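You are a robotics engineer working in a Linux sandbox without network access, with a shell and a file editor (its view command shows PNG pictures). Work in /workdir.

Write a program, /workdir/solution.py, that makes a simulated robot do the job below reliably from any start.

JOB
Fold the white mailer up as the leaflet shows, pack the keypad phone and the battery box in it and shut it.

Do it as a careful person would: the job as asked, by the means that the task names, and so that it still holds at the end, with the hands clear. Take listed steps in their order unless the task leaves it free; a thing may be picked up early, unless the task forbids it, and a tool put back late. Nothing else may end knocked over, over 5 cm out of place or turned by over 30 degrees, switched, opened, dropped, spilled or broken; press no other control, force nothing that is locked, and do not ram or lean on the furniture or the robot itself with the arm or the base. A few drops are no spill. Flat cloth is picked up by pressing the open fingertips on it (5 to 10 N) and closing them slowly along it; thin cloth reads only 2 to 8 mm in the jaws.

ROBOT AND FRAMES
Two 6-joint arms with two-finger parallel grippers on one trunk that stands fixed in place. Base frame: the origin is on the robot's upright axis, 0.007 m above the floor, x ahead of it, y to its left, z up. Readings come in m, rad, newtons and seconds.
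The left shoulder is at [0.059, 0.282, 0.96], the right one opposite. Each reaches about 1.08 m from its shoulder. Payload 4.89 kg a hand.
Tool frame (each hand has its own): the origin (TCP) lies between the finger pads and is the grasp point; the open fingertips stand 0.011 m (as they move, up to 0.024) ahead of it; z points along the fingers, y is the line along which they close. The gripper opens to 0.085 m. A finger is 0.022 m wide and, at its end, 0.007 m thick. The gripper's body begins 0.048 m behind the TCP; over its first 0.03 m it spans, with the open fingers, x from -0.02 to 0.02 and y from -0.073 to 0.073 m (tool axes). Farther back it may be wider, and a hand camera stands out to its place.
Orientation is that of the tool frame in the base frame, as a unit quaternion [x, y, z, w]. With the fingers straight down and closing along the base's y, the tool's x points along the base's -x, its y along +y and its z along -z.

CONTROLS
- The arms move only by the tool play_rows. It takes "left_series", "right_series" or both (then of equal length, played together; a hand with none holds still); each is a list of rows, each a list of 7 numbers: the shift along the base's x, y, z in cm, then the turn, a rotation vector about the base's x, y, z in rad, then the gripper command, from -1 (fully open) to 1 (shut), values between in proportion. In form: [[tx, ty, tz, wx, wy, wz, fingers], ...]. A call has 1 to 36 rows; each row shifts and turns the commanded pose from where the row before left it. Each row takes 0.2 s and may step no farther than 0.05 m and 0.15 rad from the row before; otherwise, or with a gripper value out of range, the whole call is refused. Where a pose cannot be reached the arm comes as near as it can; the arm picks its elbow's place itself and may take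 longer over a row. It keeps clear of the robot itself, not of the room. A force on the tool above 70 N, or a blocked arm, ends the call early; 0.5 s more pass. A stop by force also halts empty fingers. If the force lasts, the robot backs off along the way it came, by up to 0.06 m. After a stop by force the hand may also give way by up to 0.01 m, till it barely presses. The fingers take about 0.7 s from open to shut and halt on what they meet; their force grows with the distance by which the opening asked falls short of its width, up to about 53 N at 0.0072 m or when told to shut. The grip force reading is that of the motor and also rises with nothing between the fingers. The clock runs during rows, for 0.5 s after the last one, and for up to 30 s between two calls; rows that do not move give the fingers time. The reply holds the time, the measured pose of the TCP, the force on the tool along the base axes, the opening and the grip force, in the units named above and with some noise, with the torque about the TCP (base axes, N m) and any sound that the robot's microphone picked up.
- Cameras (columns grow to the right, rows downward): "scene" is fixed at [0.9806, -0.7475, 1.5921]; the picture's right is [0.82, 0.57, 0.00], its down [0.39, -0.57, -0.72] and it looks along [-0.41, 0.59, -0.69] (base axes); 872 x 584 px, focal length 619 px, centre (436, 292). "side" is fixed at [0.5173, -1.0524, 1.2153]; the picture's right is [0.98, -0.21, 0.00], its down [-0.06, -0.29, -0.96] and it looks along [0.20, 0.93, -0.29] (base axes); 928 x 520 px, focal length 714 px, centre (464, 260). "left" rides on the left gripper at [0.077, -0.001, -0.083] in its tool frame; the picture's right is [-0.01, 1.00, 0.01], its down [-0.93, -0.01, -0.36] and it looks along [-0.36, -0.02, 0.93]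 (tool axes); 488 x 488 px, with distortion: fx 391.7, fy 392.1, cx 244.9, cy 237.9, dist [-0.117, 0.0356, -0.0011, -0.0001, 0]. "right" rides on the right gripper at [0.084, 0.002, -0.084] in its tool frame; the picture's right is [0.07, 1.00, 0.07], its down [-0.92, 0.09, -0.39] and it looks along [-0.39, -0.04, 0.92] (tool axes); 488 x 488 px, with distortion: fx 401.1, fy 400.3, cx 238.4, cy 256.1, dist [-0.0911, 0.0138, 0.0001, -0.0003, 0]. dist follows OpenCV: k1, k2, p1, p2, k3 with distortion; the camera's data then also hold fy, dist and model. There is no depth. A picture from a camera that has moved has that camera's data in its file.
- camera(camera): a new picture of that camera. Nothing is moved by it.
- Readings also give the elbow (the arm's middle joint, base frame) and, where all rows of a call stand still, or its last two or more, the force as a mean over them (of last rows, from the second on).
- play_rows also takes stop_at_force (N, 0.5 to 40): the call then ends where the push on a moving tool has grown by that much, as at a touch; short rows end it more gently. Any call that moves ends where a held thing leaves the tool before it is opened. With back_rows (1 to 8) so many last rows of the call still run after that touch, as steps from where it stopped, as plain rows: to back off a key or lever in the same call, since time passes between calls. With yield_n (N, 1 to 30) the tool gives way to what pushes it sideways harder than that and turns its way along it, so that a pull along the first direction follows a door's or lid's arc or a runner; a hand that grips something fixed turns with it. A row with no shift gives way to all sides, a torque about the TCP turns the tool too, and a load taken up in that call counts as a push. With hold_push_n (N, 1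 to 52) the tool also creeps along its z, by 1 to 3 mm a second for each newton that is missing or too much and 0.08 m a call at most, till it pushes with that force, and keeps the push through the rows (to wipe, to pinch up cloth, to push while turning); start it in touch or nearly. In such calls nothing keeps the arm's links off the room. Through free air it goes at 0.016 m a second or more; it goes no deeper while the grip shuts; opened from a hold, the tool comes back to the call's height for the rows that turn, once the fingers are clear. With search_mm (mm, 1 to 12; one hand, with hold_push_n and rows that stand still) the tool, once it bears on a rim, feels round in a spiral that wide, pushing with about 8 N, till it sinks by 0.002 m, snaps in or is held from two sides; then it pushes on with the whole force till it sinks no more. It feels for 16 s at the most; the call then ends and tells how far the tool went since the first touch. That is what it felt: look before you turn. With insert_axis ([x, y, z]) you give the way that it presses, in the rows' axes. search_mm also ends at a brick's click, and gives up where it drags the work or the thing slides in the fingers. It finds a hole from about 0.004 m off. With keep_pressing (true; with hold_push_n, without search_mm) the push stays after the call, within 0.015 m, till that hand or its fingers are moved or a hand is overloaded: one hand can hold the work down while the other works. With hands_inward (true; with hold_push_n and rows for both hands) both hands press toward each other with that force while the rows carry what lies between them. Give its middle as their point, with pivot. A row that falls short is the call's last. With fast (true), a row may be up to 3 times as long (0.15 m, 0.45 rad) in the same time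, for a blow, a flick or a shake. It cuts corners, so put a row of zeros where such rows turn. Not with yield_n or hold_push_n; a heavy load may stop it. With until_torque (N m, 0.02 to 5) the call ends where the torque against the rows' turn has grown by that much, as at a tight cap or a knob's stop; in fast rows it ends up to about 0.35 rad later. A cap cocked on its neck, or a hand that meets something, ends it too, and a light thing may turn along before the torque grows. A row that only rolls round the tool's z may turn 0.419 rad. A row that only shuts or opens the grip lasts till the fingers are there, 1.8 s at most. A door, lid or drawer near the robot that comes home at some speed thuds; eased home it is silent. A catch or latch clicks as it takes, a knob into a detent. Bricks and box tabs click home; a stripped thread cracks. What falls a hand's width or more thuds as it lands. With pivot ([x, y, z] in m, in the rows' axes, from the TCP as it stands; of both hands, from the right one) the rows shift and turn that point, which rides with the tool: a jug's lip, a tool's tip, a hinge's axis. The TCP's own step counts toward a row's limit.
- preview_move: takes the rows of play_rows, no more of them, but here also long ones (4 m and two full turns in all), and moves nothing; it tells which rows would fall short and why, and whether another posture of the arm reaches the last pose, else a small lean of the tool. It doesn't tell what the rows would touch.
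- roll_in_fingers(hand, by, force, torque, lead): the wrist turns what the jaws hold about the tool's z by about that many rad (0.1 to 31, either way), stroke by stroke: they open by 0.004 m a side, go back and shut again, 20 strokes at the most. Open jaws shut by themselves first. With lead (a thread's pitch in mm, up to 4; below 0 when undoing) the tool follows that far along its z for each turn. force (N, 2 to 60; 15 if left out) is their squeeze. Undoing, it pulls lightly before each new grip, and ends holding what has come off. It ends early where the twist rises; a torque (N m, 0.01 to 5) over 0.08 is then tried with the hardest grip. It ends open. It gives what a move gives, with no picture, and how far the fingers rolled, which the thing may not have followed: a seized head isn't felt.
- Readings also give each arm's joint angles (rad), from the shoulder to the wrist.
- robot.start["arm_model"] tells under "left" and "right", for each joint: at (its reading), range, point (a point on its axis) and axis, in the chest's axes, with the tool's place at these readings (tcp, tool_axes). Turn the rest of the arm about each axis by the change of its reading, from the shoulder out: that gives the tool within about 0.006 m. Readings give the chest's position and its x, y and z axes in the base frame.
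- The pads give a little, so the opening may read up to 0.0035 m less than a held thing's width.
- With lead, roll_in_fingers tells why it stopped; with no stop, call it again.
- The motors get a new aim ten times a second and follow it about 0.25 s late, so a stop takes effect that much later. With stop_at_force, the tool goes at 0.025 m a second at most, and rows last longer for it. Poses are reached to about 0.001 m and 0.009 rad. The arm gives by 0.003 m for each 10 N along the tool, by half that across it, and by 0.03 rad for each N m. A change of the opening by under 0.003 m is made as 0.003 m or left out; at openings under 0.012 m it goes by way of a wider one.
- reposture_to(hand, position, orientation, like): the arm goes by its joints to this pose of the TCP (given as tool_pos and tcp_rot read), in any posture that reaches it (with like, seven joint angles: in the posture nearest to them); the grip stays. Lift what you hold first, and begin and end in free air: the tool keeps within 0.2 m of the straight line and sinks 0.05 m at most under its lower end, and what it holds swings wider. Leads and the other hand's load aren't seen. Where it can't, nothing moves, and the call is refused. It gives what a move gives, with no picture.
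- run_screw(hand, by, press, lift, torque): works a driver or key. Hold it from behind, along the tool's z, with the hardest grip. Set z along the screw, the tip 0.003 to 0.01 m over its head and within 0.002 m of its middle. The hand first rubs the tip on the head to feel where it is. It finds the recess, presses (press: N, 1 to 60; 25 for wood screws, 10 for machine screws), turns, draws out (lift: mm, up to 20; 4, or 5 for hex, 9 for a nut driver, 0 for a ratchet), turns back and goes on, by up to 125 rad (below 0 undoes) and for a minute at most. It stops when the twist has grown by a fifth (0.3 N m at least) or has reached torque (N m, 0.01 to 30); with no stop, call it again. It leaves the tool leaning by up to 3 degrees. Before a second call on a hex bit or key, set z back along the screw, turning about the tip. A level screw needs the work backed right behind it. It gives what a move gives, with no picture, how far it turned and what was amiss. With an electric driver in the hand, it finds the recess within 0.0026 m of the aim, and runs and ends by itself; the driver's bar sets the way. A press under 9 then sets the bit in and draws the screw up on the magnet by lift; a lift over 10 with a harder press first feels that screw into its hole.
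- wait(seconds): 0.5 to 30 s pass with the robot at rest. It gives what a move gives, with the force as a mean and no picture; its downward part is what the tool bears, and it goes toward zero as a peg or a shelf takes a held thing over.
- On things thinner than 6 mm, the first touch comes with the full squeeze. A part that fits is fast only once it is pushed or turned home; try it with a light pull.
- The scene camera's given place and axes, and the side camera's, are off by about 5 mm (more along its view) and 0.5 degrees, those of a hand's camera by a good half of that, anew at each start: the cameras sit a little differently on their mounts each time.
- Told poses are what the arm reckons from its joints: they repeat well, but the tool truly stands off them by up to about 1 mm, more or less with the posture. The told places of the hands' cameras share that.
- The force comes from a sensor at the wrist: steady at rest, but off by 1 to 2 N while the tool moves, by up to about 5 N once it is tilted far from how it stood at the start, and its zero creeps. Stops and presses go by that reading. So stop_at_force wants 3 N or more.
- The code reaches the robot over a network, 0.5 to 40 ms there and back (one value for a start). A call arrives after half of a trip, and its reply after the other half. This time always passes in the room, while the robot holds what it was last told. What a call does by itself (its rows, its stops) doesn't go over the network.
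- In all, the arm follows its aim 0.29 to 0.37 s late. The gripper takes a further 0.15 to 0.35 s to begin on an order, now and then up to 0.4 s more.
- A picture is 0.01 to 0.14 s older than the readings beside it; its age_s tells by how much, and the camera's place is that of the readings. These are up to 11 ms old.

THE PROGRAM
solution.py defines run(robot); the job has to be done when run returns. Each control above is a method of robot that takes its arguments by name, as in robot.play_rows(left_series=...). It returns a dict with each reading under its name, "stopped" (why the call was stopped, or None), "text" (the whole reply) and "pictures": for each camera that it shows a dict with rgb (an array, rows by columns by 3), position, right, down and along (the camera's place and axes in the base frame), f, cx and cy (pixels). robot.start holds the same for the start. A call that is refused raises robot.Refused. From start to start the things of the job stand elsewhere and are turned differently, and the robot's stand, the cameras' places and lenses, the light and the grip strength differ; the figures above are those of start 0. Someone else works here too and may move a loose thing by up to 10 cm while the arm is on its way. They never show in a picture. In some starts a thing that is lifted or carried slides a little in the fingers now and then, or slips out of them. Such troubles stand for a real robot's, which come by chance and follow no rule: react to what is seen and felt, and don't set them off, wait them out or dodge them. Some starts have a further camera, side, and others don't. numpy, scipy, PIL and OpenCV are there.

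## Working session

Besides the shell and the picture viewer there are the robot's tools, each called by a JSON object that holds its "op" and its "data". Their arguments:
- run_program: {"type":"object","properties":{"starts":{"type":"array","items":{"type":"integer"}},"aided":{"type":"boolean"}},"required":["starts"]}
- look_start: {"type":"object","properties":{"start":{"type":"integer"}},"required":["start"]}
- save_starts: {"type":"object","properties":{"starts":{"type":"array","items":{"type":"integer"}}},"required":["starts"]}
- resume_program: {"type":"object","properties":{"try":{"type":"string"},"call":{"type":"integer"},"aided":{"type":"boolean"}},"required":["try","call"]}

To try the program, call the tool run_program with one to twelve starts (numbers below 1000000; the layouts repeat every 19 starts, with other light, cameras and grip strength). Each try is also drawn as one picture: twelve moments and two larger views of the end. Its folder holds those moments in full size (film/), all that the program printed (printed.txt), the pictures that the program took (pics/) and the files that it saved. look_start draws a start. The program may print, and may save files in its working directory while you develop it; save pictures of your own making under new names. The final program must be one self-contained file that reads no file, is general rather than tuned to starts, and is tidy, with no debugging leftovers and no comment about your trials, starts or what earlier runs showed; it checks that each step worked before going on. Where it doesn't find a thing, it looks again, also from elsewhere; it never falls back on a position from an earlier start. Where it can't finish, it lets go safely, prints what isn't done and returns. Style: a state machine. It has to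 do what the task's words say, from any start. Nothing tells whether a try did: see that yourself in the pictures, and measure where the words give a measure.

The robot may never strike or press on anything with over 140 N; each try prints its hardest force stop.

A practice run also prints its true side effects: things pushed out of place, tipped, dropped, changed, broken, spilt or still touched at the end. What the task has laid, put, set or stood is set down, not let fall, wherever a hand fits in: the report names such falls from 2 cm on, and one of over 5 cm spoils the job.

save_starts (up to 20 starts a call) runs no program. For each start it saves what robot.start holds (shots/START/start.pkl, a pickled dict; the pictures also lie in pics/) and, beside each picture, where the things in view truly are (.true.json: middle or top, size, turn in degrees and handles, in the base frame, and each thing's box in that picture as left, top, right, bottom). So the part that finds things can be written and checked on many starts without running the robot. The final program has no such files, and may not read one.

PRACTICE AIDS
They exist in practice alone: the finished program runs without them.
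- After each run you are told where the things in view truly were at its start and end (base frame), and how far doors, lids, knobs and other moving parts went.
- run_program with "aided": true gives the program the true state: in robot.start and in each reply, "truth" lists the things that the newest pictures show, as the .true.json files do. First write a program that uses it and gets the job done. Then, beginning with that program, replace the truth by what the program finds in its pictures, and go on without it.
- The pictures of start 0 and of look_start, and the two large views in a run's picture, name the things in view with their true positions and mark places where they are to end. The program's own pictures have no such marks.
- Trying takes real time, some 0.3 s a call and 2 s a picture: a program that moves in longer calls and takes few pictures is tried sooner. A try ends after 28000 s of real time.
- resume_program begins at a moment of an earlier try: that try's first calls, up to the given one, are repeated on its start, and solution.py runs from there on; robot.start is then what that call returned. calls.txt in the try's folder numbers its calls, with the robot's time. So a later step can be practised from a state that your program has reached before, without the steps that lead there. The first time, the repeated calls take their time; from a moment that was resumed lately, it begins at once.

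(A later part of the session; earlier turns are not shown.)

```bash
cd /workdir && cat src/h_steps.py
```

```text
# ---------------------------------------------------------------- the job

Stage = namedtuple("Stage", "state side least")


def stages_led_by(lead):
    """The leaflet's steps: the state, the side that works, and the least angles (or count) that it must leave."""
    def ears(side):
        return {("front ear", side): 75, ("back ear", side): 75}

    return [Stage("lift_front", lead, {"front": 20}),
            Stage("raise_back", lead, {"back": 17}),
            Stage("fold_front", -lead, {"front": 72}),
            Stage("fold_back", lead, {"back": 72}),
            *(Stage("fold_ears", side, ears(side)) for side in (-lead, lead)),
            *(Stage("roll_side", side, {("outer", side): 80}) for side in (lead, -lead)),
            *(Stage("pack", 0, {"packed": count}) for count in (1, 2)),
            *(Stage("fold_wing", side, {("wing", side): 80}) for side in (-lead, lead)),
            Stage("fold_flap", lead, {"flap": 42}),
            Stage("tuck_flap", lead, {"lid": 72}),
            Stage("press_lid", lead, {"lid": 78})]


class Job(Bench):
    """The state machine: each state is a method that returns the name of the next, or None at the end."""

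    MOST_RECOVERIES, MOST_PLANS = 4, 10

    def __init__(self, robot):
        super().__init__(robot)
        self.state = "survey"
        self.visits = Counter()
        self.stages = []
        self.legs = []
        self.in_the_way = []
        self.cleared = []

    @property
    def side(self):
        return self.stages[0].side

    def advance(self):
        self.visits[self.state] += 1
        try:
            self.state = getattr(self, self.state)()
        except (Trouble, self.rig.robot.Refused) as trouble:
            print(f"{self.state}: {trouble}")
            self.state = "recover" if self.visits["recover"] < self.MOST_RECOVERIES else "give_up"

    def stage_is_done(self):
        reached = {**self.folds, "packed": len(self.packed)}
        return all(reached[name] >= least for name, least in self.stages[0].least.items())

    # ---- between the stages

    def check(self):
        """Go on to the next stage if the last look bears this one out."""
        if not self.stage_is_done():
            raise Trouble(f"{self.stages[0].state} did not take")
        self.stages.pop(0)
        self.visits.clear()
        return self.stages[0].state if self.stages else "finish"

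    def recover(self):
        """Let go, look at the work with both hands' cameras, and take the stage up again."""
        self.withdraw()
        if not self.stages:
            self.rest(*HANDS)
            return "survey"
        for side in sorted((-1, 1), key=lambda side: -self.rig.aim[HAND_OF_SIDE[side]][2]):
            self.step_aside(side, clearance=240)
        loose = ("floor", "front", "back") if self.folds["back"] < 45 else ("lid",)
        self.observe(*self.stages[0].least, *loose)
        return "check" if self.stage_is_done() else self.stages[0].state

    def give_up(self):
        self.withdraw()
        with contextlib.suppress(Trouble):
            self.rest(*HANDS)
        print("Not done:", ", ".join(stage.state.replace("_", " ") for stage in self.stages or stages_led_by(1)))

    def finish(self):
        print("The mailer is folded, packed and shut.")

    # ---- getting the flat blank into place

    def survey(self):
        """Find the flat blank, the table and the things to pack."""
        def spot_blank(views):
            heights = self.rig.shoulder_height - np.arange(120, 340, 50)
            blank, support = max((find_blank(view, heights) for view in views), key=lambda found: found[1])
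            if support > 0.5:
                self.box = blank
            return support > 0.5

        spotted = spot_blank(self.fixed_views())
        views = [self.overview(hand, self.box.to_base((*BLANK_MIDDLE, 0))) for hand in HANDS]
        self.rest(*HANDS)
        views += self.fixed_views()
        if not spotted and not spot_blank(views):
            raise Trouble("the flat mailer is not to be seen")
        self.box, _, support = fit_mailer(views, self.box, {}, reaches=(25, 16, 8, 4, 2), height=True,
                                          cameras=self.rig.cameras.values())
        if support < 0.5:
            raise Trouble("the cameras do not agree on the flat mailer")
        for view in views:
            view.learn_colours(self.box)
        self.table = Table(views, self.box)
        views = [self.view_table(side) for side in (-1, 1)] + views
        self.table = Table(views, self.box)
        for name in set(ITEM_LENGTHS) - self.note_items(views):
            self.locate(name)
        return "plan"

    def plan(self):
        """Choose the next move that brings the blank to where both arms can fold it."""
        movable = [name for name in self.items if name not in self.cleared]
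        self.in_the_way, self.legs = plan_slide(self.box, self.table, self.items, movable, self.rig.arm_base)
        if self.in_the_way:
            return "make_room"
        if not self.legs or self.visits["plan"] > self.MOST_PLANS:
            return "measure"
        return "drag_blank" if self.legs[0][0] is None else "slide_blank"

    def make_room(self):
        name = self.in_the_way[0]
        frames = [self.box] + [frame for _, leg in self.legs for frame in leg]
        self.rest(*HANDS)
        self.locate(name)
        self.shift_item(name, covered(ELBOW_ROOM, frames))
        self.cleared.append(name)
        return "plan"

    def drag_blank(self):
        """Press lightly on the blank's middle and draw it along; it lags a little behind the fingers."""
        start, end = (frame.to_base((*BLANK_MIDDLE, 0)) for frame in (self.box, self.legs[0][1][-1]))
        side = self.nearer_side((start + end) / 2)
        hand = HAND_OF_SIDE[side]
        self.rest(OTHER[hand])
        above = self.rig.within_reach(hand, np.r_[start + (0, 0, 18), self.rig.easy_heading(hand, start), 0, 0, 0])
        self.go(hand, *self.way_to(hand, above, 70))
        self.bear_down(side, shifted(above, z=self.feel_top(hand, above) + sole(above)), 10, 0)
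        self.go(hand, shifted(self.rig.aim[hand], 1.25 * (end - start)), speed=40)
        self.let_go(side)
        self.box = self.legs[0][1][-1]
        self.look_at(hand, end, 420)
        self.observe()
        return "plan"

    def slide_blank(self):
        """Cage the blank between both hands' fingertips and take it along the plan's first leg."""
        rig, (cage, frames) = self.rig, self.legs[0]

        def caging(side, frame, slack, lift):
            pose = frame.pose((*(side * cage * (CAGE_CORNER + slack)), 0), headings[side])
            pose = rig.within_reach(HAND_OF_SIDE[side], pose)
            return shifted(pose, z=tops[side] + sole(pose) + lift)

        def twist(side, heading):
            spots = [frame.pose((*(side * cage * CAGE_CORNER), 0), heading) for frame in frames]
            return max(abs(wrap(spot[3] - rig.easy_heading(HAND_OF_SIDE[side], spot))) for spot in spots)

        def both(way, **options):
            self.go_both({hand: way(side) for side, hand in HAND_OF_SIDE.items()}, **options)

        headings = {side: min((FRONT, BACK), key=lambda heading: twist(side, heading)) for side in (-1, 1)}
        tops = dict.fromkeys((-1, 1), self.box.origin[2])
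        loose, tight = (7, 14), (0.8, 0.6)
        both(lambda side: self.way_to(HAND_OF_SIDE[side], caging(side, self.box, loose, 75), 75), still=1)
        if self.observe() > 10:
            return "plan"
        both(lambda side: [caging(side, self.box, loose, 14)])
        for side, hand in HAND_OF_SIDE.items():
            tops[side] = self.feel_top(hand, rig.aim[hand])

        # The fingertips brush the table so as not to ride over the card, and go slowly so as not to judder.
        both(lambda side: [caging(side, self.box, slack, -0.3) for slack in (loose, tight)], speed=25)
        both(lambda side: [caging(side, frame, tight, -0.3) for frame in frames], speed=32)
        both(lambda side: [caging(side, frames[-1], (5, 5), lift) for lift in (1, 120)], still=1)
        self.box = frames[-1]
        self.observe()
        return "plan"

    def measure(self):
        """Fix the table's height by touch, and the blank's place and the cameras' mounts from close views."""
        rig, middle = self.rig, self.box.to_base((0, 30, 0))
        place = Places(*self.box.origin[:2], self.box.yaw, self.table, rig.arm_base)
        lead = min((-1, 1), key=place.strain)
        hand = HAND_OF_SIDE[lead]
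        probe = rig.within_reach(hand, self.box.pose((0, 15, 15), FRONT))
        self.rest(OTHER[hand])
        self.go(hand, *self.way_to(hand, probe, 90))
        top = self.feel_top(hand, probe) - CARD
        views = []
        for hand in (hand, OTHER[hand]):
            views += [self.look_at(hand, middle, *stance) for stance in ((300, -75), (300, 75), (400, 0, 20))]
            self.rest(hand)
        self.box, _, support = fit_mailer(views + self.fixed_views(), Frame(*self.box.origin[:2], top, self.box.yaw), {},
                                          reaches=(10, 6, 3, 2, 2), cameras=rig.cameras.values())
        if support < 0.7:
            raise Trouble("the flat mailer is not where it was")
        self.stages = stages_led_by(lead)
        self.visits.clear()
        return self.stages[0].state

    # ---- front and back wall

    def lift_front(self):
        """Lift the front wall off the table by the friction of a fingertip pressed against its edge."""
        side, hand = self.side, HAND_OF_SIDE[self.side]
        self.step_aside(-1, 1)
        self.observe()
        start = max(self.folds["front"], 0)

        def at(angle, squeeze):
            return self.at_front_edge(side, angle, squeeze, WALL_H * sin(start))

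        above = shifted(at(start, -6), (0, 0, 10))
        self.go(hand, *self.way_to(hand, above, 90))
        level = self.feel_top(hand, above) - 1.2
        self.hold(-side, 0, 20, lean=30, force=48, turn=70)
        self.go(hand, shifted(above, z=level), shifted(at(start, 6.5), z=level), speed=14, still=2)
        self.go(hand, *(at(angle, 6.5) for angle in np.arange(start + 4, 73, 4)), speed=30, still=2)
        self.go(hand, shifted(self.rig.aim[hand], self.box.axes @ (0, -50, 0)), speed=70)
        self.let_go(-side)
        self.step_aside(-1, 1)
        self.folds["front"] = 30
        self.observe("front")
        return "check"

    def raise_back(self):
        """With the back wall held flat, swing the floor up by the front wall, which breaks the back crease."""
        side, hand, front = self.side, HAND_OF_SIDE[self.side], self.folds["front"]
        self.hold(-side, 30, 92, lean=15, turn=70)
        way = [self.pushing(FRONT, side * 40, (-WALL_Y, CARD / 2) + 2 * WALL_Y * unit(angle),
                            angle + np.interp(angle, [0, 6, 66], [22, front, front + 10]), 48, 35, side * 22)
               for angle in range(0, 67, 6)]
        self.go(hand, *self.way_to(hand, shifted(way[0], self.box.axes @ (0, -32, 0)), 70))
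        self.go(hand, *way, speed=100, still=10)
        self.go(hand, *way[-2:3:-1], shifted(way[4], self.box.axes @ (0, -30, 0)), speed=100)
        self.let_go(-side)
        self.step_aside(-side, clearance=130)
        self.hold_floor(side)
        self.folds["back"] = 26
        self.observe("front", "back")
        return "check"

    def fold_front(self):
        """Bend the front wall so far past upright that it springs back to upright."""
        side, hand = self.side, HAND_OF_SIDE[self.side]
        self.hold_floor(-side)
        way = [self.pushing(FRONT, side * 45, (WALL_Y, CARD / 2), angle, 50, np.interp(angle, [30, 130], [35, 10]), side * 8)
               for angle in np.linspace(21, 148, 11)]
        self.go(hand, *self.way_to(hand, shifted(way[0], self.box.axes @ (0, -32, 0)), 90))
        self.go(hand, *way, speed=60)
        self.rig.wait(6)
        self.go(hand, *way[-2:2:-1], speed=110)
        self.step_aside(side, clearance=120)
        self.folds["front"] = 84
        self.observe("front")
        return "check"

    def fold_back(self):
        """Raise the lid by its flap, then slide down behind it and bend the back wall far past upright."""
        side, hand = self.side, HAND_OF_SIDE[self.side]

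        def behind(angle, radius):
            return self.pushing(BACK, -side * 10, (WALL_Y, CARD / 2), angle, radius, 0, side * 8)

        self.hold(-side, 137, -12, lean=32, force=37, turn=90)
        self.let_go(side)
        self.step_aside(side, clearance=120)
        rising = [self.under_flap(side, angle) for angle in range(10, 131, 10)]
        self.go(hand, shifted(rising[0], self.box.axes @ (side * 110, 0, 0)), rising[0])
        self.go(hand, *rising)
        self.go(hand, behind(138, 150), behind(141, 100), behind(144, 52), behind(148, 50), speed=110)
        self.rig.wait(6)
        self.go(hand, behind(140, 52), behind(135, 170), *rising[:4:-1])
        self.go(hand, shifted(self.rig.aim[hand], self.box.axes @ (side * 130, 0, 0)), self.aside(side), still=1)
        self.let_go(-side)
        self.step_aside(-side)
        self.folds.update(floor=0, back=83)
        self.observe("front", "back")
        return "check"

    # ---- ears and side walls

    def fold_ears(self):
        side, hand = self.side, HAND_OF_SIDE[self.side]
        self.hold(-side, 38, -6, turn=90)
        for wall in ("back", "front"):
            way = [self.behind_ear(wall, side, angle) for angle in range(-15, 166, 15)]
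            self.go(hand, *self.way_to(hand, shifted(way[0], self.box.axes @ (side * 40, 0, 3)), 75))
            self.go(hand, *way, speed=70)
            self.rig.wait(4)
            self.go(hand, *way[-2:4:-1], speed=100)
            self.go(hand, shifted(way[5], self.box.axes @ (side * 60, 0, 30)))
            self.folds[wall + " ear", side] = 93
        self.let_go(-side)
        self.step_aside(-1, 1)
        self.observe("front", "back", ("front ear", side), ("back ear", side))
        return "check"

    def roll_side(self):
        """Raise a side's panels, roll the inner wall over the ears, and press its tabs into their slots."""
        rig, side = self.rig, self.side
        hand, helper = HAND_OF_SIDE[side], HAND_OF_SIDE[-side]
        first = not self.is_rolled(-side)
        self.grip_front(-side)
        if first:
            self.square_back_wall(side)

        # Tipping the box back by its front wall lets the finger under the flat panels.
        way = [self.behind_side(side, angle) for angle in np.linspace(13, 169, 18)]
        grip = rig.aim[helper]
        self.go_both({hand: self.way_to(hand, shifted(way[0], self.box.axes @ (0, -35, 0)), 75),
                      helper: [self.pitched(grip, WALL_Y, 0, -angle) for angle in range(3, 16, 3)]})
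        self.go(hand, way[0], speed=60)
        self.go(helper, grip, speed=40)
        self.go(hand, *way, speed=100)

        self.go(hand, self.astride_side(side, -10, 6), speed=25, still=2)
        way = [self.astride_side(side, angle, 4 * (angle < 20)) for angle in (10, 30, 50, 65, 75, 83, 90)]
        pinch = shifted(way[-1], opening=6)
        rig.clicks = 0
        self.press_on(hand, *way[:3], speed=30)
        for pose in way[3:-1]:
            self.press_on(hand, pose, speed=30)
        self.press_on(hand, pinch, speed=30, still=2)
        if rig.opening(hand) > 12:
            raise Trouble("the inner wall did not come down")

        # The palm presses on the wall's top while the fingers keep the inner wall over the slots.
        self.press_on(hand, shifted(pinch, z=self.box.origin[2] - 10), speed=20, still=2)
        self.folds.update(folded(("outer", side), 90), front=90, back=90)
        self.release(-side)
        if not rig.clicks:
            self.step_aside(-side)
            self.square_back_wall(-side)
            self.step_aside(-side)
        if first and rig.clicks:
            self.bend_lid_back(-side)
        self.press_on(hand, shifted(pinch, z=self.box.origin[2] + 11), speed=60)
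        self.release(side, lift=70)
        self.step_aside(-1, 1)
        self.observe("lid", ("outer", side))
        return "check"

    # ---- packing

    def pack(self):
        """Lay the next thing lengthwise in the middle of the box."""
        name = next(name for name in ITEM_LENGTHS if name not in self.packed)
        side, heading, lean = grasp = self.choose_grasp(self.locate(name))
        hand = HAND_OF_SIDE[side]
        self.step_aside(-side, clearance=240)
        self.pick(name, grasp)

        def at(x, y, z):
            return self.box.pose((x, y - 2.5, z), FRONT + side * 90, (side * lean * cos(heading), 0), self.rig.aim[hand][6])

        way = self.way_in(side, self.items[name])
        self.observe()
        self.go(hand, *(at(*point, CARRY_LIFT + 5) for point in way), at(*way[-1], 85), at(0, 0, 85), at(0, 0, 50))
        self.set_down(hand, 19)
        self.step_aside(side)
        self.observe("lid")
        return "check"

    # ---- the lid

    def fold_wing(self):
        """While the other hand steadies the lid, bend a wing so far in that it springs back to square."""
        side, hand = self.side, HAND_OF_SIDE[self.side]
        self.grip_flap(-side, 63)
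        way = [self.behind_wing(side, angle, self.folds["lid"]) for angle in range(-15, 166, 15)]
        self.go(hand, *(shifted(way[0], self.box.axes @ (side * x, 12, 0)) for x in (70, 0)), still=1)
        self.go(hand, *way, speed=65)
        self.rig.wait(4)
        self.go(hand, *way[-2:4:-1], speed=100)
        self.go(hand, shifted(way[5], self.box.axes @ (side * 60, 0, 0)), self.aside(side))
        self.release_flap(-side, 63)
        self.folds["wing", side] = 93
        self.observe("lid", ("wing", side))
        return "check"

    def fold_flap(self):
        """Pinch the flap and turn it against the lid, which leans back meanwhile."""
        side, hand = self.side, HAND_OF_SIDE[self.side]
        self.hold_rim(-side)
        self.grip_flap(side, 44)
        for angles in np.linspace((self.folds["lid"], self.folds["flap"]), (-48, 96), 4)[1:]:
            self.press_on(hand, self.astride_flap(side, 44, 0, *angles), speed=40)
        self.rig.wait(5)
        self.press_on(hand, *(self.astride_flap(side, 44, 0, *angles) for angles in ((-30, 70), (-15, 54))), speed=60)
        self.release_flap(side, 44)
        self.folds.update(lid=-20, flap=54)
        self.observe("lid", "flap")
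        return "check"

    def tuck_flap(self):
        """Bring the lid down between two fingers, the front one curling the flap in behind the front wall."""
        side, hand = self.side, HAND_OF_SIDE[self.side]
        self.hold_rim(-side)
        way = [self.astride_lid(side, lid, flap, -8, widest=0)
               for lid, flap in np.linspace((self.folds["lid"], self.folds["flap"]), (10, 63), 4)]
        self.go(hand, *self.way_to(hand, shifted(way[0], self.box.axes @ (0, 14, 0)), 235))
        self.go(hand, *way, speed=50)
        self.go(hand, self.astride_lid(side, 10, 63, -8, 30), speed=25, still=1)
        for lid, flap, lean, slack in ((20, 68, -5, 20), (30, 78, 0, 10), (38, 92, 5, 3), (43, 108, 9, 0),
                                       (48, 123, 13, 0), (58, 124, 19, 0), (68, 120, 24, 0)):
            self.press_on(hand, self.astride_lid(side, lid, flap, lean, slack), speed=25)
        self.press_on(hand, self.on_lid(side, 70, 64, 70, 20), speed=25)
        self.press_on(hand, *(self.on_lid(side, lid, 64, 70, 0.6 * (90 - lid) - 3) for lid in (75, 82, 89)), speed=30)
        self.go(hand, shifted(self.rig.aim[hand], (0, 0, 70)), speed=80)
        self.let_go(-side)
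        self.step_aside(-1, 1)
        self.folds.update(lid=88, flap=90)
        self.observe("lid", "flap")
        return "check"

    def press_lid(self):
        side, hand = self.side, HAND_OF_SIDE[self.side]
        home = self.on_lid(side, 90, 92, 0, 0)
        self.go(hand, *self.way_to(hand, shifted(home, (0, 0, 30)), 130), still=1)
        self.go(hand, shifted(home, (0, 0, -8)), speed=30)
        self.rig.wait(3)
        self.step_aside(side)
        self.folds["lid"] = 91
        self.observe("lid")
        return "check"


def run(robot):
    job = Job(robot)
    while job.state:
        job.advance()
```

```bash
cd /workdir && cat src/a_core.py && cat src/z_dev.py && cat build.py && cat exp.py
```

```text
"""Fold a roll-end mailer, pack a phone and a battery box in it, and shut it.

Lengths are in millimetres and angles in degrees; only Rig speaks the robot's units.
"""
import contextlib
import itertools
from collections import Counter, namedtuple

import cv2
import numpy as np
from scipy import ndimage, sparse
from scipy.spatial import cKDTree
from scipy.spatial.transform import Rotation

HANDS = ("left", "right")
OTHER = {"left": "right", "right": "left"}
HAND_OF_SIDE = {-1: "left", 1: "right"}
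RIGHT, BACK, LEFT, FRONT = 0.0, 90.0, 180.0, -90.0


class Trouble(Exception):
    """A step cannot be carried out."""


def sin(a):
    return np.sin(np.radians(a))


def cos(a):
    return np.cos(np.radians(a))


def bearing(v):
    return np.degrees(np.arctan2(v[1], v[0]))


def unit(a):
    return np.array([cos(a), sin(a)])


def wrap(a, period=360.0):
    return (a + period / 2) % period - period / 2


def turn_z(a):
    return np.array([[cos(a), -sin(a), 0.0], [sin(a), cos(a), 0.0], [0.0, 0.0, 1.0]])


# ---------------------------------------------------------------- poses
# A pose is [x, y, z, heading, lean x, lean y, opening]: the point between the fingertips,
# the side on which the hand's camera stands, and the way the hand leans from upright.

class Frame:
    """A level frame on the table."""

    def __init__(self, x, y, z, yaw):
        self.origin = np.array([x, y, z], float)
        self.yaw = float(yaw)
        self.axes = turn_z(yaw)

    def to_base(self, points):
        return np.asarray(points, float) @ self.axes.T + self.origin

    def to_local(self, points):
        """The level coordinates of points."""
        return (np.asarray(points, float)[..., :2] - self.origin[:2]) @ self.axes[:2, :2]

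    def pose(self, tip, heading, lean=(0, 0), opening=0):
        return np.r_[self.to_base(tip), heading + self.yaw, self.axes[:2, :2] @ lean, opening]


def tip_ahead(opening):
    return np.interp(opening, [0, 20, 40, 60, 85], [24, 23.8, 22.3, 18.8, 11])


def tool_of(pose):
    """The TCP's place and the tool's rotation at a pose."""
    swing = Rotation.from_rotvec([-pose[5], pose[4], 0], degrees=True)
    rot = swing * Rotation.from_euler("xz", [180, pose[3]], degrees=True)
    return pose[:3] - rot.apply([0, 0, tip_ahead(pose[6])]), rot


def pose_of(tcp, rot, opening):
    up = rot.apply([0, 0, -1])
    lean = unit(bearing(up)) * np.degrees(np.arctan2(np.hypot(*up[:2]), up[2]))
    swing = Rotation.from_rotvec([-lean[1], lean[0], 0], degrees=True)
    heading = bearing((swing.inv() * rot).apply([1, 0, 0]))
    return np.r_[tcp - up * tip_ahead(opening), heading, lean, opening]


def shifted(pose, by=(0, 0, 0), back=0.0, z=None, opening=None):
    """A pose moved in the base frame, drawn back along the fingers, or given a new height or opening."""
    pose = pose.copy()
    pose[:3] += np.asarray(by) + tool_of(pose)[1].apply([0, 0, -back])
    if z is not None:
        pose[2] = z
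    if opening is not None:
        pose[6] = opening
    return pose


def sole(pose):
    """How far the lowest point of the fingertips lies below the point between them."""
    x, y, z = np.abs(tool_of(pose)[1].as_matrix()[2])
    return 8 * x + (pose[6] / 2 + 5) * y + 3 * (np.hypot(x, z) - z)


# ---------------------------------------------------------------- robot

class Rig:
    """Moves the hands through poses and takes pictures."""

    ROW_TIME, ROWS_PER_CALL, ROW_SHIFT, ROW_TURN = 0.2, 36, 48.0, 0.145

    def __init__(self, robot):
        self.robot = robot
        self.reading = robot.start
        self.aim = {}
        self.clicks = 0
        self.top_speed = 140.0
        self.cameras = {name: Camera() for name in robot.start["pictures"]}
        chest = np.array(robot.start["chest position"])
        self.arm_base = {hand: 1000 * (chest + robot.start["arm_model"][hand]["point"][0])[:2]
                         for hand in HANDS}
        self.shoulder_height = 1000 * chest[2]
        for hand in HANDS:
            self.resync(hand, self.opening(hand))

    def take(self, reading):
        """Note a reply; once a hand has bumped into something, both go more slowly."""
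        self.reading = reading
        self.clicks += reading["text"].count("click")
        if "passed its limit" in str(reading["stopped"]):
            self.top_speed = 70.0

    def opening(self, hand):
        return 1000 * self.reading[hand + "_width"]

    def is_gripping(self, hand):
        return self.opening(hand) > self.aim[hand][6] + 1.2

    def force(self, hand):
        return np.array(self.reading[hand + "_wrist_force"])

    def pose(self, hand, opening=None):
        """The measured pose of a hand."""
        return self.unwound(hand, pose_of(1000 * np.array(self.reading[hand + "_tool_pos"]),
                                          Rotation.from_quat(self.reading[hand + "_tcp_rot"]),
                                          self.opening(hand) if opening is None else opening))

    def resync(self, hand, opening):
        self.aim[hand] = self.pose(hand, opening)

    def easy_heading(self, hand, point):
        """The heading that leaves the wrist in the middle of its range."""
        out = point[:2] - self.arm_base[hand]
        offset = np.degrees(np.arcsin(min(1.0, 133 / np.hypot(*out))))
        return bearing(out) + 180 + (offset if hand == "left" else -offset)

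    def unwound(self, hand, pose):
        easy = self.easy_heading(hand, pose)
        return np.r_[pose[:3], easy + wrap(pose[3] - easy), pose[4:]]

    def stretch(self, hand, pose):
        """The share of its full length that the arm needs for a pose."""
        tcp, rot = tool_of(pose)
        up = rot.apply([0, 0, -1])
        wrist = tcp + 242 * up
        out = unit(self.easy_heading(hand, wrist) - 180)
        pitch = bearing([up[2], up[:2] @ out])
        return np.hypot((wrist[:2] - self.arm_base[hand]) @ out - 100 * cos(pitch),
                        wrist[2] - self.shoulder_height + 100 * sin(pitch)) / 817

    def within_reach(self, hand, pose):
        """The pose, leant toward the arm's base or away from it as far as is needed to reach it."""
        pose = pose.copy()
        for _ in range(90):
            stretch = self.stretch(hand, pose)
            if 0.225 < stretch < 0.98:
                break
            pose[4:6] += 0.5 * np.sign(stretch - 0.5) * unit(self.easy_heading(hand, pose))
        return pose

    def track(self, hand, poses, speed):
        """One pose for each row of the way from the present aim through the given poses."""
        track = [self.aim[hand]]
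        for goal in poses:
            start, goal = track[-1], self.unwound(hand, self.within_reach(hand, goal))
            count = max(1, int(np.ceil(np.linalg.norm(goal[:3] - start[:3]) / (speed * self.ROW_TIME))))
            while True:
                leg = np.linspace(start, goal, count + 1)
                rows = np.array(self.rows(leg))
                excess = max(10 * np.linalg.norm(rows[:, :3], axis=1).max() / self.ROW_SHIFT,
                             np.linalg.norm(rows[:, 3:6], axis=1).max() / self.ROW_TURN)
                if excess <= 1:
                    break
                count = int(np.ceil(count * excess))
            track += list(leg[1:])
        return track

    @staticmethod
    def rows(track):
        tools = [tool_of(pose) for pose in track]
        return [np.r_[(p1 - p0) / 10, (r1 * r0.inv()).as_rotvec(), np.clip(1 - pose[6] / 42.5, -1, 1)].tolist()
                for (p0, r0), (p1, r1), pose in zip(tools, tools[1:], track[1:])]

    @staticmethod
    def nearest_on(track, pose):
        fine = np.vstack([np.linspace(a, b, 30) for a, b in zip(track, track[1:])])
        return fine[np.linalg.norm(fine[:, :6] - pose[:6], axis=1).argmin()]

    def trim(self, hand):
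        """In free air, let the reckoned aim drift toward where the hand is measured to be."""
        self.aim[hand] = 0.85 * self.aim[hand] + 0.15 * self.pose(hand, self.aim[hand][6])

    def move(self, hand, *poses, **options):
        return self.move_hands({hand: poses}, **options)

    def move_hands(self, ways, speed=np.inf, still=0, **options):
        """Play the hands' ways together; True if they were followed to the end."""
        tracks = {hand: self.track(hand, poses, min(speed, self.top_speed)) for hand, poses in ways.items()}
        length = max(map(len, tracks.values())) + still
        for track in tracks.values():
            track += [track[-1]] * (length - len(track))
        for first in range(0, length - 1, self.ROWS_PER_CALL):
            parts = {hand: track[first:first + self.ROWS_PER_CALL + 1] for hand, track in tracks.items()}
            series = {hand + "_series": self.rows(part) for hand, part in parts.items()}
            self.take(self.robot.play_rows(**series, **options))
            cut_short = self.reading["stopped"] or "out of reach" in self.reading["text"]
            for hand, part in parts.items():
                self.aim[hand] = part[-1]
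                if "on the row's line" in self.reading["text"]:
                    self.aim[hand] = self.nearest_on(part, self.pose(hand, part[-1][6]))
                elif cut_short:
                    self.resync(hand, part[-1][6])
            if cut_short:
                for hand in set(HANDS) - set(ways):
                    if self.reading["stopped"]:
                        self.resync(hand, self.aim[hand][6])
                return False
        return True

    def wait(self, seconds):
        self.take(self.robot.wait(seconds=seconds))

    def look(self, camera):
        return View(self.cameras[camera], self.robot.camera(camera=camera)["pictures"][camera])
import sys, pickle, time
np.set_printoptions(suppress=True, precision=1, linewidth=200)
SHORT={'front wall':'F','back wall':'B','lid':'L','tuck flap':'T','left front ear':'lfe','right front ear':'rfe','left back ear':'lbe','right back ear':'rbe','left outer wall':'lo','right outer wall':'ro','left wall top':'lt','right wall top':'rt','left inner wall':'li','right inner wall':'ri','left lid wing':'lw','right lid wing':'rw'}
class Spy:
    def __init__(s,robot):
        s.r=robot; s.start=robot.start; s.Refused=robot.Refused; s.n=0; s.T={}; s.fresh={}; s.take(robot.start); s.frame=None; s.job=None; s.shown={}
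    def take(s,r):
        s.fresh={t['name']:t for t in r.get('truth',[])}; s.T.update(s.fresh)
    def __getattr__(s,name):
        def call(**kw):
            r=getattr(s.r,name)(**kw); s.n+=1; s.take(r)
            if name=='camera' and getattr(s.job,'box',None):
                j=s.job; c=kw['camera']
                pickle.dump(dict(camera=c,picture=r['pictures'][c],mount=j.rig.cameras[c].mount.copy(),colours=(j.rig.cameras[c].top,j.rig.cameras[c].card),truth=dict(s.T),box=(*j.box.origin,j.box.yaw),folds=dict(j.folds),state=j.state,aim=dict(j.rig.aim)),open(f'v{s.n:03d}_{c}.pk','wb'))
            return r
        return call
    def true_frame(s,z=None):
        m=s.T['white mailer']; return Frame(*(1000*np.array(m['centre'][:2])),1000*m['foot_top_z'][0] if z is None else z,m['yaw'])
    def angle(s,k): return s.T['white mailer '+[a for a,b in SHORT.items() if b==k][0]]['now']
    def log(s,rig,hands,tag):
        r=rig.reading; fr=getattr(s.job,'box',None) or s.frame or Frame(0,0,0,0); out=f"#{s.n} t{r['t']:.0f} {tag}"
        f3=lambda v,d=1:','.join(f'{x:.{d}f}' for x in v)
        for h in HANDS:
            F=rig.force(h)@fr.axes
            if h in hands:
                p=rig.pose(h,rig.aim[h][6]); out+=f" {h[0].upper()}({f3((p[:3]-fr.origin)@fr.axes,0)}) e({f3((p-rig.aim[h])[:3]@fr.axes,0)}) F({f3(F,0)})"+(f" w{rig.opening(h):.0f}" if rig.opening(h)>1 else '')
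            elif np.linalg.norm(F)>4: out+=f" {h[0]}F({f3(F,0)})"
        if 'white mailer' in s.fresh:
            m=s.T['white mailer']; b=f"box({f3((1000*np.array(m['centre'])-fr.origin)@fr.axes,0)} {wrap(m['yaw']-fr.yaw):.0f}/{m['tilt']})"
            if s.shown.get('box')!=b: out+=' '+b
            s.shown['box']=b
        for k,v in SHORT.items():
            t=s.fresh.get('white mailer '+k)
            if t and abs(t['now']-s.shown.get(v,0))>0.5: out+=f" {v}={t['now']:.0f}"; s.shown[v]=t['now']
        t=s.T.get('leaflet')
        if t:
            lf=Frame(*(1000*np.array(t['centre'][:2])),1000*t['foot_top_z'][0],t['yaw']); k=f"LEAF({f3(lf.origin[:2],0)} {lf.yaw:.0f})"
            if s.shown.get('leaf')!=k: print('>',k,s.n)
            s.shown['leaf']=k; g=lf.to_base([(x,-96+193*u,265*u) for x in range(-210,211,15) for u in np.linspace(0,1,20)])
            for h in hands:
                p=rig.pose(h); R=tool_of(p)[1]
                d=min(np.linalg.norm(g-p[:3]-R.apply(q[:3]),axis=1).min()-q[3] for q in((0,0,0,12),(0,0,-85,60),(80,0,-125,28),(0,0,-150,45),(0,0,-210,42),(0,0,-266,55)))
                if d<110: out+=f' near{d:.0f}'
        extra=[('touch' if 'as much as was asked' in l else l[:160]) for l in r['text'].split('\n') if not l.startswith(('left_','right_','chest','t:','left joints allow','right joints allow','stops so far'))]
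        print(out.replace('-0,','0,').replace('-0)','0)'),*extra)
def spy_on():
    move=Rig.move_hands; wait=Rig.wait
    def caller():
        f=sys._getframe(2)
        while f.f_code.co_name in('move','move_hands','go','go_both','both','press_on'): f=f.f_back
        return f.f_code.co_name
    def move_hands(rig,ways,**kw):
        ok=move(rig,ways,**kw)
        if not globals().get('QUIET'): rig.robot.log(rig,ways,caller())
        return ok
    def wait2(rig,t):
        wait(rig,t); rig.robot.log(rig,(),'wait')
    Rig.move_hands=move_hands; Rig.wait=wait2
    obs=Bench.observe; note=Bench.note_items; fm=follow_mailer; ps=plan_slide; last={}
    def fm2(*a):
        t=time.process_time(); r=fm(*a); last.update(s=r[2],t=time.process_time()-t); return r
    def ps2(*a):
        r=ps(*a); g=r[1][-1][1][-1] if r[1] else a[0]
        print('> plan',a[0].origin,round(wrap(a[0].yaw)),r[0],[('d' if c is None else 'c')+str(len(fr)) for c,fr in r[1]],g.origin[:2].round(),round(wrap(g.yaw))); return r
    globals().update(follow_mailer=fm2,plan_slide=ps2)
    def obs2(job,*free):
        try: return obs(job,*free)
        finally:
            spy=job.rig.robot; out=f"> obs sup {last['s']:.2f} {last['t']:.1f}s"
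            if 'white mailer' in spy.T:
                tf=spy.true_frame(); out+=f" err {tf.to_local(job.box.origin)} {wrap(job.box.yaw-tf.yaw):.1f}"
            for k in free:
                if k in job.folds:
                    t=spy.T.get('white mailer '+TN.get(k,''),{}).get('now'); out+=f" {SHORT.get(TN.get(k),k)}={job.folds[k]:.0f}"+('' if t is None else f"/{t:.0f}"+'!!'*bool(abs(t-job.folds[k])>8))
                    if 'trust' in CONF and t is not None and abs(t-job.folds[k])>8: job.folds[k]=t
            print(out,*job.packed)
    def note2(job,views):
        r=note(job,views); out='  items'
        for n in r:
            it=job.items[n]; t=job.rig.robot.T.get({'phone':'keypad phone'}.get(n,n)); out+=f" {n[:5]} {it.frame.origin[:2].round()} {it.length:.0f}x{it.width:.0f}"
            if t: out+=f" err {it.frame.to_local(1000*np.array(t['centre'])).round()} {wrap(it.frame.yaw-t['yaw'],90):.0f}"
        print(out); return r
    Bench.observe=obs2; Bench.note_items=note2
TN={'front':'front wall','back':'back wall','lid':'lid','flap':'tuck flap'}
for _s,_n in((-1,'left'),(1,'right')):
    for _k,_v in(('front ear','front ear'),('back ear','back ear'),('outer','outer wall'),('top','wall top'),('inner','inner wall'),('wing','lid wing')): TN[_k,_s]=_n+' '+_v
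def load_job(spy):
    if 'load' in CONF:
        import glob
        import os
        def get(x):
            t,n=x.split(':'); return Unpick(open(max(glob.glob(f'/workdir/runs/{t}/s{int(n):03d}_*.pkl'),key=os.path.getmtime),'rb')).load(),n
        d,n=min(map(get,CONF['load'].split(',')),key=lambda g:abs(g[0]['rig'].reading['t']-spy.start['t']))
        job=Job.__new__(Job); job.__dict__=d; job.rig.robot=spy; spy.n=int(CONF.get('n',n))
        if abs(job.rig.reading['t']-spy.start['t'])>3:
            job.rig.reading=spy.start
            for h in HANDS: job.rig.resync(h,job.rig.opening(h))
    else: job=Job(spy)
    spy.job=job; return job
class Pick(pickle.Pickler):
    def persistent_id(s,o): return o.__name__ if isinstance(o,type) and o.__name__ in('Rig','Frame','View','Chart','Table','Item','Stage','Camera') else None
class Unpick(pickle.Unpickler):
    def persistent_load(s,n): return globals()[n]
def save_job(spy,job):
    job.rig.robot=None
    with open(f's{spy.n:03d}_{job.state}.pkl','wb') as f: Pick(f).dump(job.__dict__)
    job.rig.robot=spy
def run(robot):
    sys.stdout=open('log.txt','w',buffering=1); t0=time.time(); print('begin',time.strftime('%X'))
    spy=Spy(robot); spy_on()
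    try:
        if 'exp' in CONF:
            exec(open('/workdir/'+CONF['exp']).read(),globals()); experiment(spy)
        else:
            job=load_job(spy)
            if 'state' in CONF: job.state=CONF['state']
            while job.state and job.state!=CONF.get('until'):
                print('==',job.state,spy.n); job.advance(); save_job(spy,job)
    except Exception:
        import traceback; print(' < '.join(f'{f.name}:{f.lineno}' for f in traceback.extract_tb(sys.exc_info()[2])[::-1]),repr(sys.exc_info()[1])[:300])
    print('real',round(time.time()-t0),time.strftime('%X'))
import sys,glob
parts=sorted(glob.glob('/workdir/src/[a-y]_*.py'))
code=''.join(open(p).read() for p in parts)
open('/workdir/lib.py','w').write(code)
if len(sys.argv)>1 and sys.argv[1]=='final':
    open('/workdir/solution.py','w').write(code)
elif len(sys.argv)>1:
    conf=dict(a.split('=',1) for a in sys.argv[2:])
    open('/workdir/solution.py','w').write(code+'\nCONF='+repr(conf)+'\n'+open('/workdir/src/z_dev.py').read())
QUIET=1
def experiment(spy):
    job=load_job(spy); rig=job.rig; job.box=spy.true_frame(); z0=job.box.origin[2]
    for name in('keypad phone','battery box'):
        t=spy.T[name]; it=Item(Frame(*(1000*np.array(t['centre'][:2])),z0,t['yaw']),1000*t['size'][1],1000*t['size'][0])
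        v=[x for x in (find_item(View(rig.cameras[c],p),name.replace('keypad ',''),z0,type('T',(),dict(depth=lambda s,p:1,room_at=lambda s,p:1))()) for c,p in spy.start['pictures'].items()) if x]
        if v and abs(wrap(v[0].frame.yaw-it.frame.yaw,180))>45: it.frame=Frame(*it.frame.origin,it.frame.yaw+90)
        g=job.choose_grasp(it); hand=HAND_OF_SIDE[g[0]]; job.rest(OTHER[hand])
        job.go(hand,*job.way_to(hand,job.over_item(g,it.frame,40,75),100)); job.go(hand,job.over_item(g,it.frame,4,75),speed=25,stop_at_force=8)
        def go(w):
            rig.move(hand,job.over_item(g,it.frame,4,w),still=1); r=rig.reading; return f"{rig.opening(hand):.1f}/{r[hand+'_grasp_force']:.0f}"+'C'*('crack' in r['text'])+'S'*bool(r['stopped'])
        print('\n',name,hand,it.width)
        for d in (0,.5,1,1.4,1.8,2.2,2.6,3,3.5,4,5,6.5):
            print(f'{it.width-d:.1f}:',end=' ')
            for up in(3.2,3.5,8): go(max(it.width+2,it.width-d+up)); print(go(it.width-d),end=' ')
            print('|',end=' ')
        go(70); job.rest(hand)
```

```bash
cd /workdir; ls runs | tail -20; cat sm
```

```text
052_start3
052_start4
053_start0
053_start10
053_start14
053_start16
053_start2
053_start5
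053_start7
053_start8
054_start10
055_start10
056_start10
057_start10
058_start10
059_start10
060_start10
061_start10
061_start2
061_start9
#!/bin/bash
# summary of the last n runs (or named ones)
if [[ "$1" == *_* ]]; then L=$(for x in "$@"; do ls -d /workdir/runs/$x; done); else L=$(ls -d /workdir/runs/*|tail -${1:-1}); fi
for d in $L; do echo; echo "#### $(basename $d)"; grep -v '^#\|^  items\|^== check\|^begin\|^== plan' $d/log.txt | cut -c1-200 | tr '\n' ' ' | sed 's/== /\n/g; s/> obs sup/|/g; s/  */ /g; s/ [0-9.]*s err//g'; done
```

```bash
cd /workdir && for r in 061_start10 061_start2 061_start9; do echo "## $r"; cat runs/$r/log.txt | cut -c1-1200; done; cat runs/060_start10/log.txt | cut -c1-1500
```

```text
## 061_start10
begin 19:51:38

 keypad phone right 49.0
49.0: 49.6/0S 48.8/5 48.8/4 | 48.5: 48.8/4 48.8/4 48.8/2 | 48.0: 48.8/8 48.8/9 48.8/17 | 47.6: 48.8/6 48.8/18 48.8/18 | 47.2: 48.8/17 48.8/17 48.8/18 | 46.8: 48.8/18 48.8/17 48.8/18 | 46.4: 48.8/18 48.8/19 48.8/18 | 46.0: 48.8/18 48.8/18 48.8/18 | 45.5: 48.8/18 48.8/23 48.8/22 | 45.0: 48.8/19 48.8/18 48.8/23 | 44.0: 48.8/27 48.8/28 48.8/27 | 42.5: 48.8/36 48.8/36 48.8/35 | 
 battery box left 55.0
55.0: 55.2/0 55.2/0 55.2/0 | 54.5: 54.7/2 54.7/0 54.7/0 | 54.0: 54.4/2 54.7/1 54.7/1 | 53.6: 54.4/3 54.4/3 54.7/1 | 53.2: 53.1/0CS 53.6/0 53.6/0 | 52.8: 52.5/0 52.5/0 52.5/0 | 52.4: 52.5/0 52.5/0 52.5/0 | 52.0: 52.5/0 52.5/0 52.5/0 | 51.5: 51.5/0 51.5/0 51.5/0 | 51.0: 51.5/0 51.5/0 51.5/0 | 50.0: 51.2/2 50.9/3 50.9/4 | 48.5: 50.9/7 50.4/9 50.4/11 | real 210 19:55:08
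## 061_start2
begin 19:51:38

 keypad phone left 49.0
49.0: 49.2/0 49.2/0 49.2/0 | 48.5: 48.5/1 48.5/0 48.5/0 | 48.0: 48.5/0 48.5/0 48.5/0 | 47.6: 48.5/4 48.5/5 48.5/5 | 47.2: 48.5/6 48.5/6 48.5/5 | 46.8: 48.5/16 48.5/16 48.5/17 | 46.4: 48.5/17 48.5/16 48.5/16 | 46.0: 48.5/16 48.5/16 48.5/16 | 45.5: 48.5/16 48.5/16 48.5/16 | 45.0: 48.5/22 48.5/22 48.5/22 | 44.0: 48.5/27 48.5/26 48.5/27 | 42.5: 48.5/32 48.5/33 48.5/33 | 
 battery box right 49.0
49.0: 48.7/0 48.7/0 48.7/0 | 48.5: 48.7/0 48.7/0 48.7/0 | 48.0: 47.5/0 47.5/0 47.5/0 | 47.6: 47.5/0 47.5/0 47.5/0 | 47.2: 47.5/0 47.5/0 47.5/0 | 46.8: 46.8/0 46.8/0 46.8/0 | 46.4: 46.8/0 46.8/0 46.8/0 | 46.0: 45.6/0 45.6/0 45.6/0 | 45.5: 45.6/0 45.6/0 45.6/0 | 45.0: 44.9/0 44.9/0 44.9/0 | 44.0: 43.7/0 43.7/0 43.7/0 | 42.5: 42.7/0 42.7/0 42.7/0 | real 179 19:54:37
## 061_start9
begin 19:51:38

 keypad phone left 45.0
45.0: 45.6/1 45.6/0 45.6/0 | 44.5: 45.2/2 45.2/3 45.2/0 | 44.0: 45.2/4 45.2/5 45.2/4 | 43.6: 45.2/21 45.2/22 45.2/16 | 43.2: 45.2/21 45.2/21 45.2/17 | 42.8: 45.2/17 45.2/16 45.2/17 | 42.4: 45.2/17 45.2/16 45.2/16 | 42.0: 45.2/20 45.2/17 45.2/16 | 41.5: 45.2/16 45.2/17 45.2/17 | 41.0: 45.2/21 45.2/21 45.2/21 | 40.0: 45.2/25 45.2/25 45.2/26 | 38.5: 45.2/34 45.2/34 45.2/34 | 
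 battery box right 53.0
53.0: 53.4/0 53.4/0 53.4/0 | 52.5: 52.6/1 53.0/1 53.0/1 | 52.0: 52.6/2 52.6/2 52.6/3 | 51.6: 52.6/3 52.6/4 52.6/4 | 51.2: 52.6/4 52.6/5 52.6/5 | 50.8: 52.6/6 52.6/6 52.6/5 | 50.4: 52.3/8 52.3/9 52.3/10 | 50.0: 52.3/10 52.3/9 52.3/9 | 49.5: 52.3/12 52.3/12 52.3/12 | 49.0: 52.3/13 52.3/12 52.3/13 | 48.0: 51.9/19 51.9/17 51.9/16 | 46.5: 51.9/25 51.9/25 51.9/24 | real 203 19:55:01
begin 19:48:30
[1.6]52.5/38 52.8/0C 52.8/0 52.8/0
['stopped', 'text', 'taken', 'pictures'] ['stopped', 'text', 'every row is in reach', 'pictures']
50.6: [1.5]50.9/3 50.9/4  [1.6]51.2/2 51.2/1  [1.2]51.2/1 51.2/1  [1.3]51.2/1 51.2/1  
50.2: [1.6]51.2/3 51.2/3  [1.6]51.2/1 51.2/1  [1.5]50.9/3 50.9/4  [1.3]51.2/1 51.2/1  
49.8: [1.1]50.9/3 50.9/4  [1.6]50.9/4 50.9/3  [1.3]50.9/5 50.9/4  [1.3]50.9/4 50.9/4  
49.4: [1.5]50.9/4 50.9/5  [1.5]50.9/4 50.9/4  [1.3]50.9/5 50.9/5  [1.2]50.9/4 50.9/5  
49.0: [2.4]51.5/0S 49.3/0  [1.6]49.3/0 49.3/0  [1.3]49.3/0 49.3/0  [1.0]49.3/0 49.3/0  
48.4: [1.5]48.0/0 48.0/0  [1.5]48.0/0 48.0/0  [1.3]48.0/0 48.0/0  [1.3]48.0/0 48.0/0  
47.6: [1.1]48.0/0 48.0/0  [1.0]48.0/0 48.0/0  [1.3]48.0/0 48.0/0  [1.3]48.0/0 48.0/0  
46.5: [1.1]46.4/40 46.4/0  [1.1]46.4/0 46.4/0  [1.3]46.4/0 46.4/0  [1.2]46.4/0 46.4/0  
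45: [1.1]46.1/2 46.1/2  [1.2]46.1/4 46.1/3  [1.3]46.1/5 46.1/4  [1.2]46.1/5 46.1/4  
real 117 19:50:27
```

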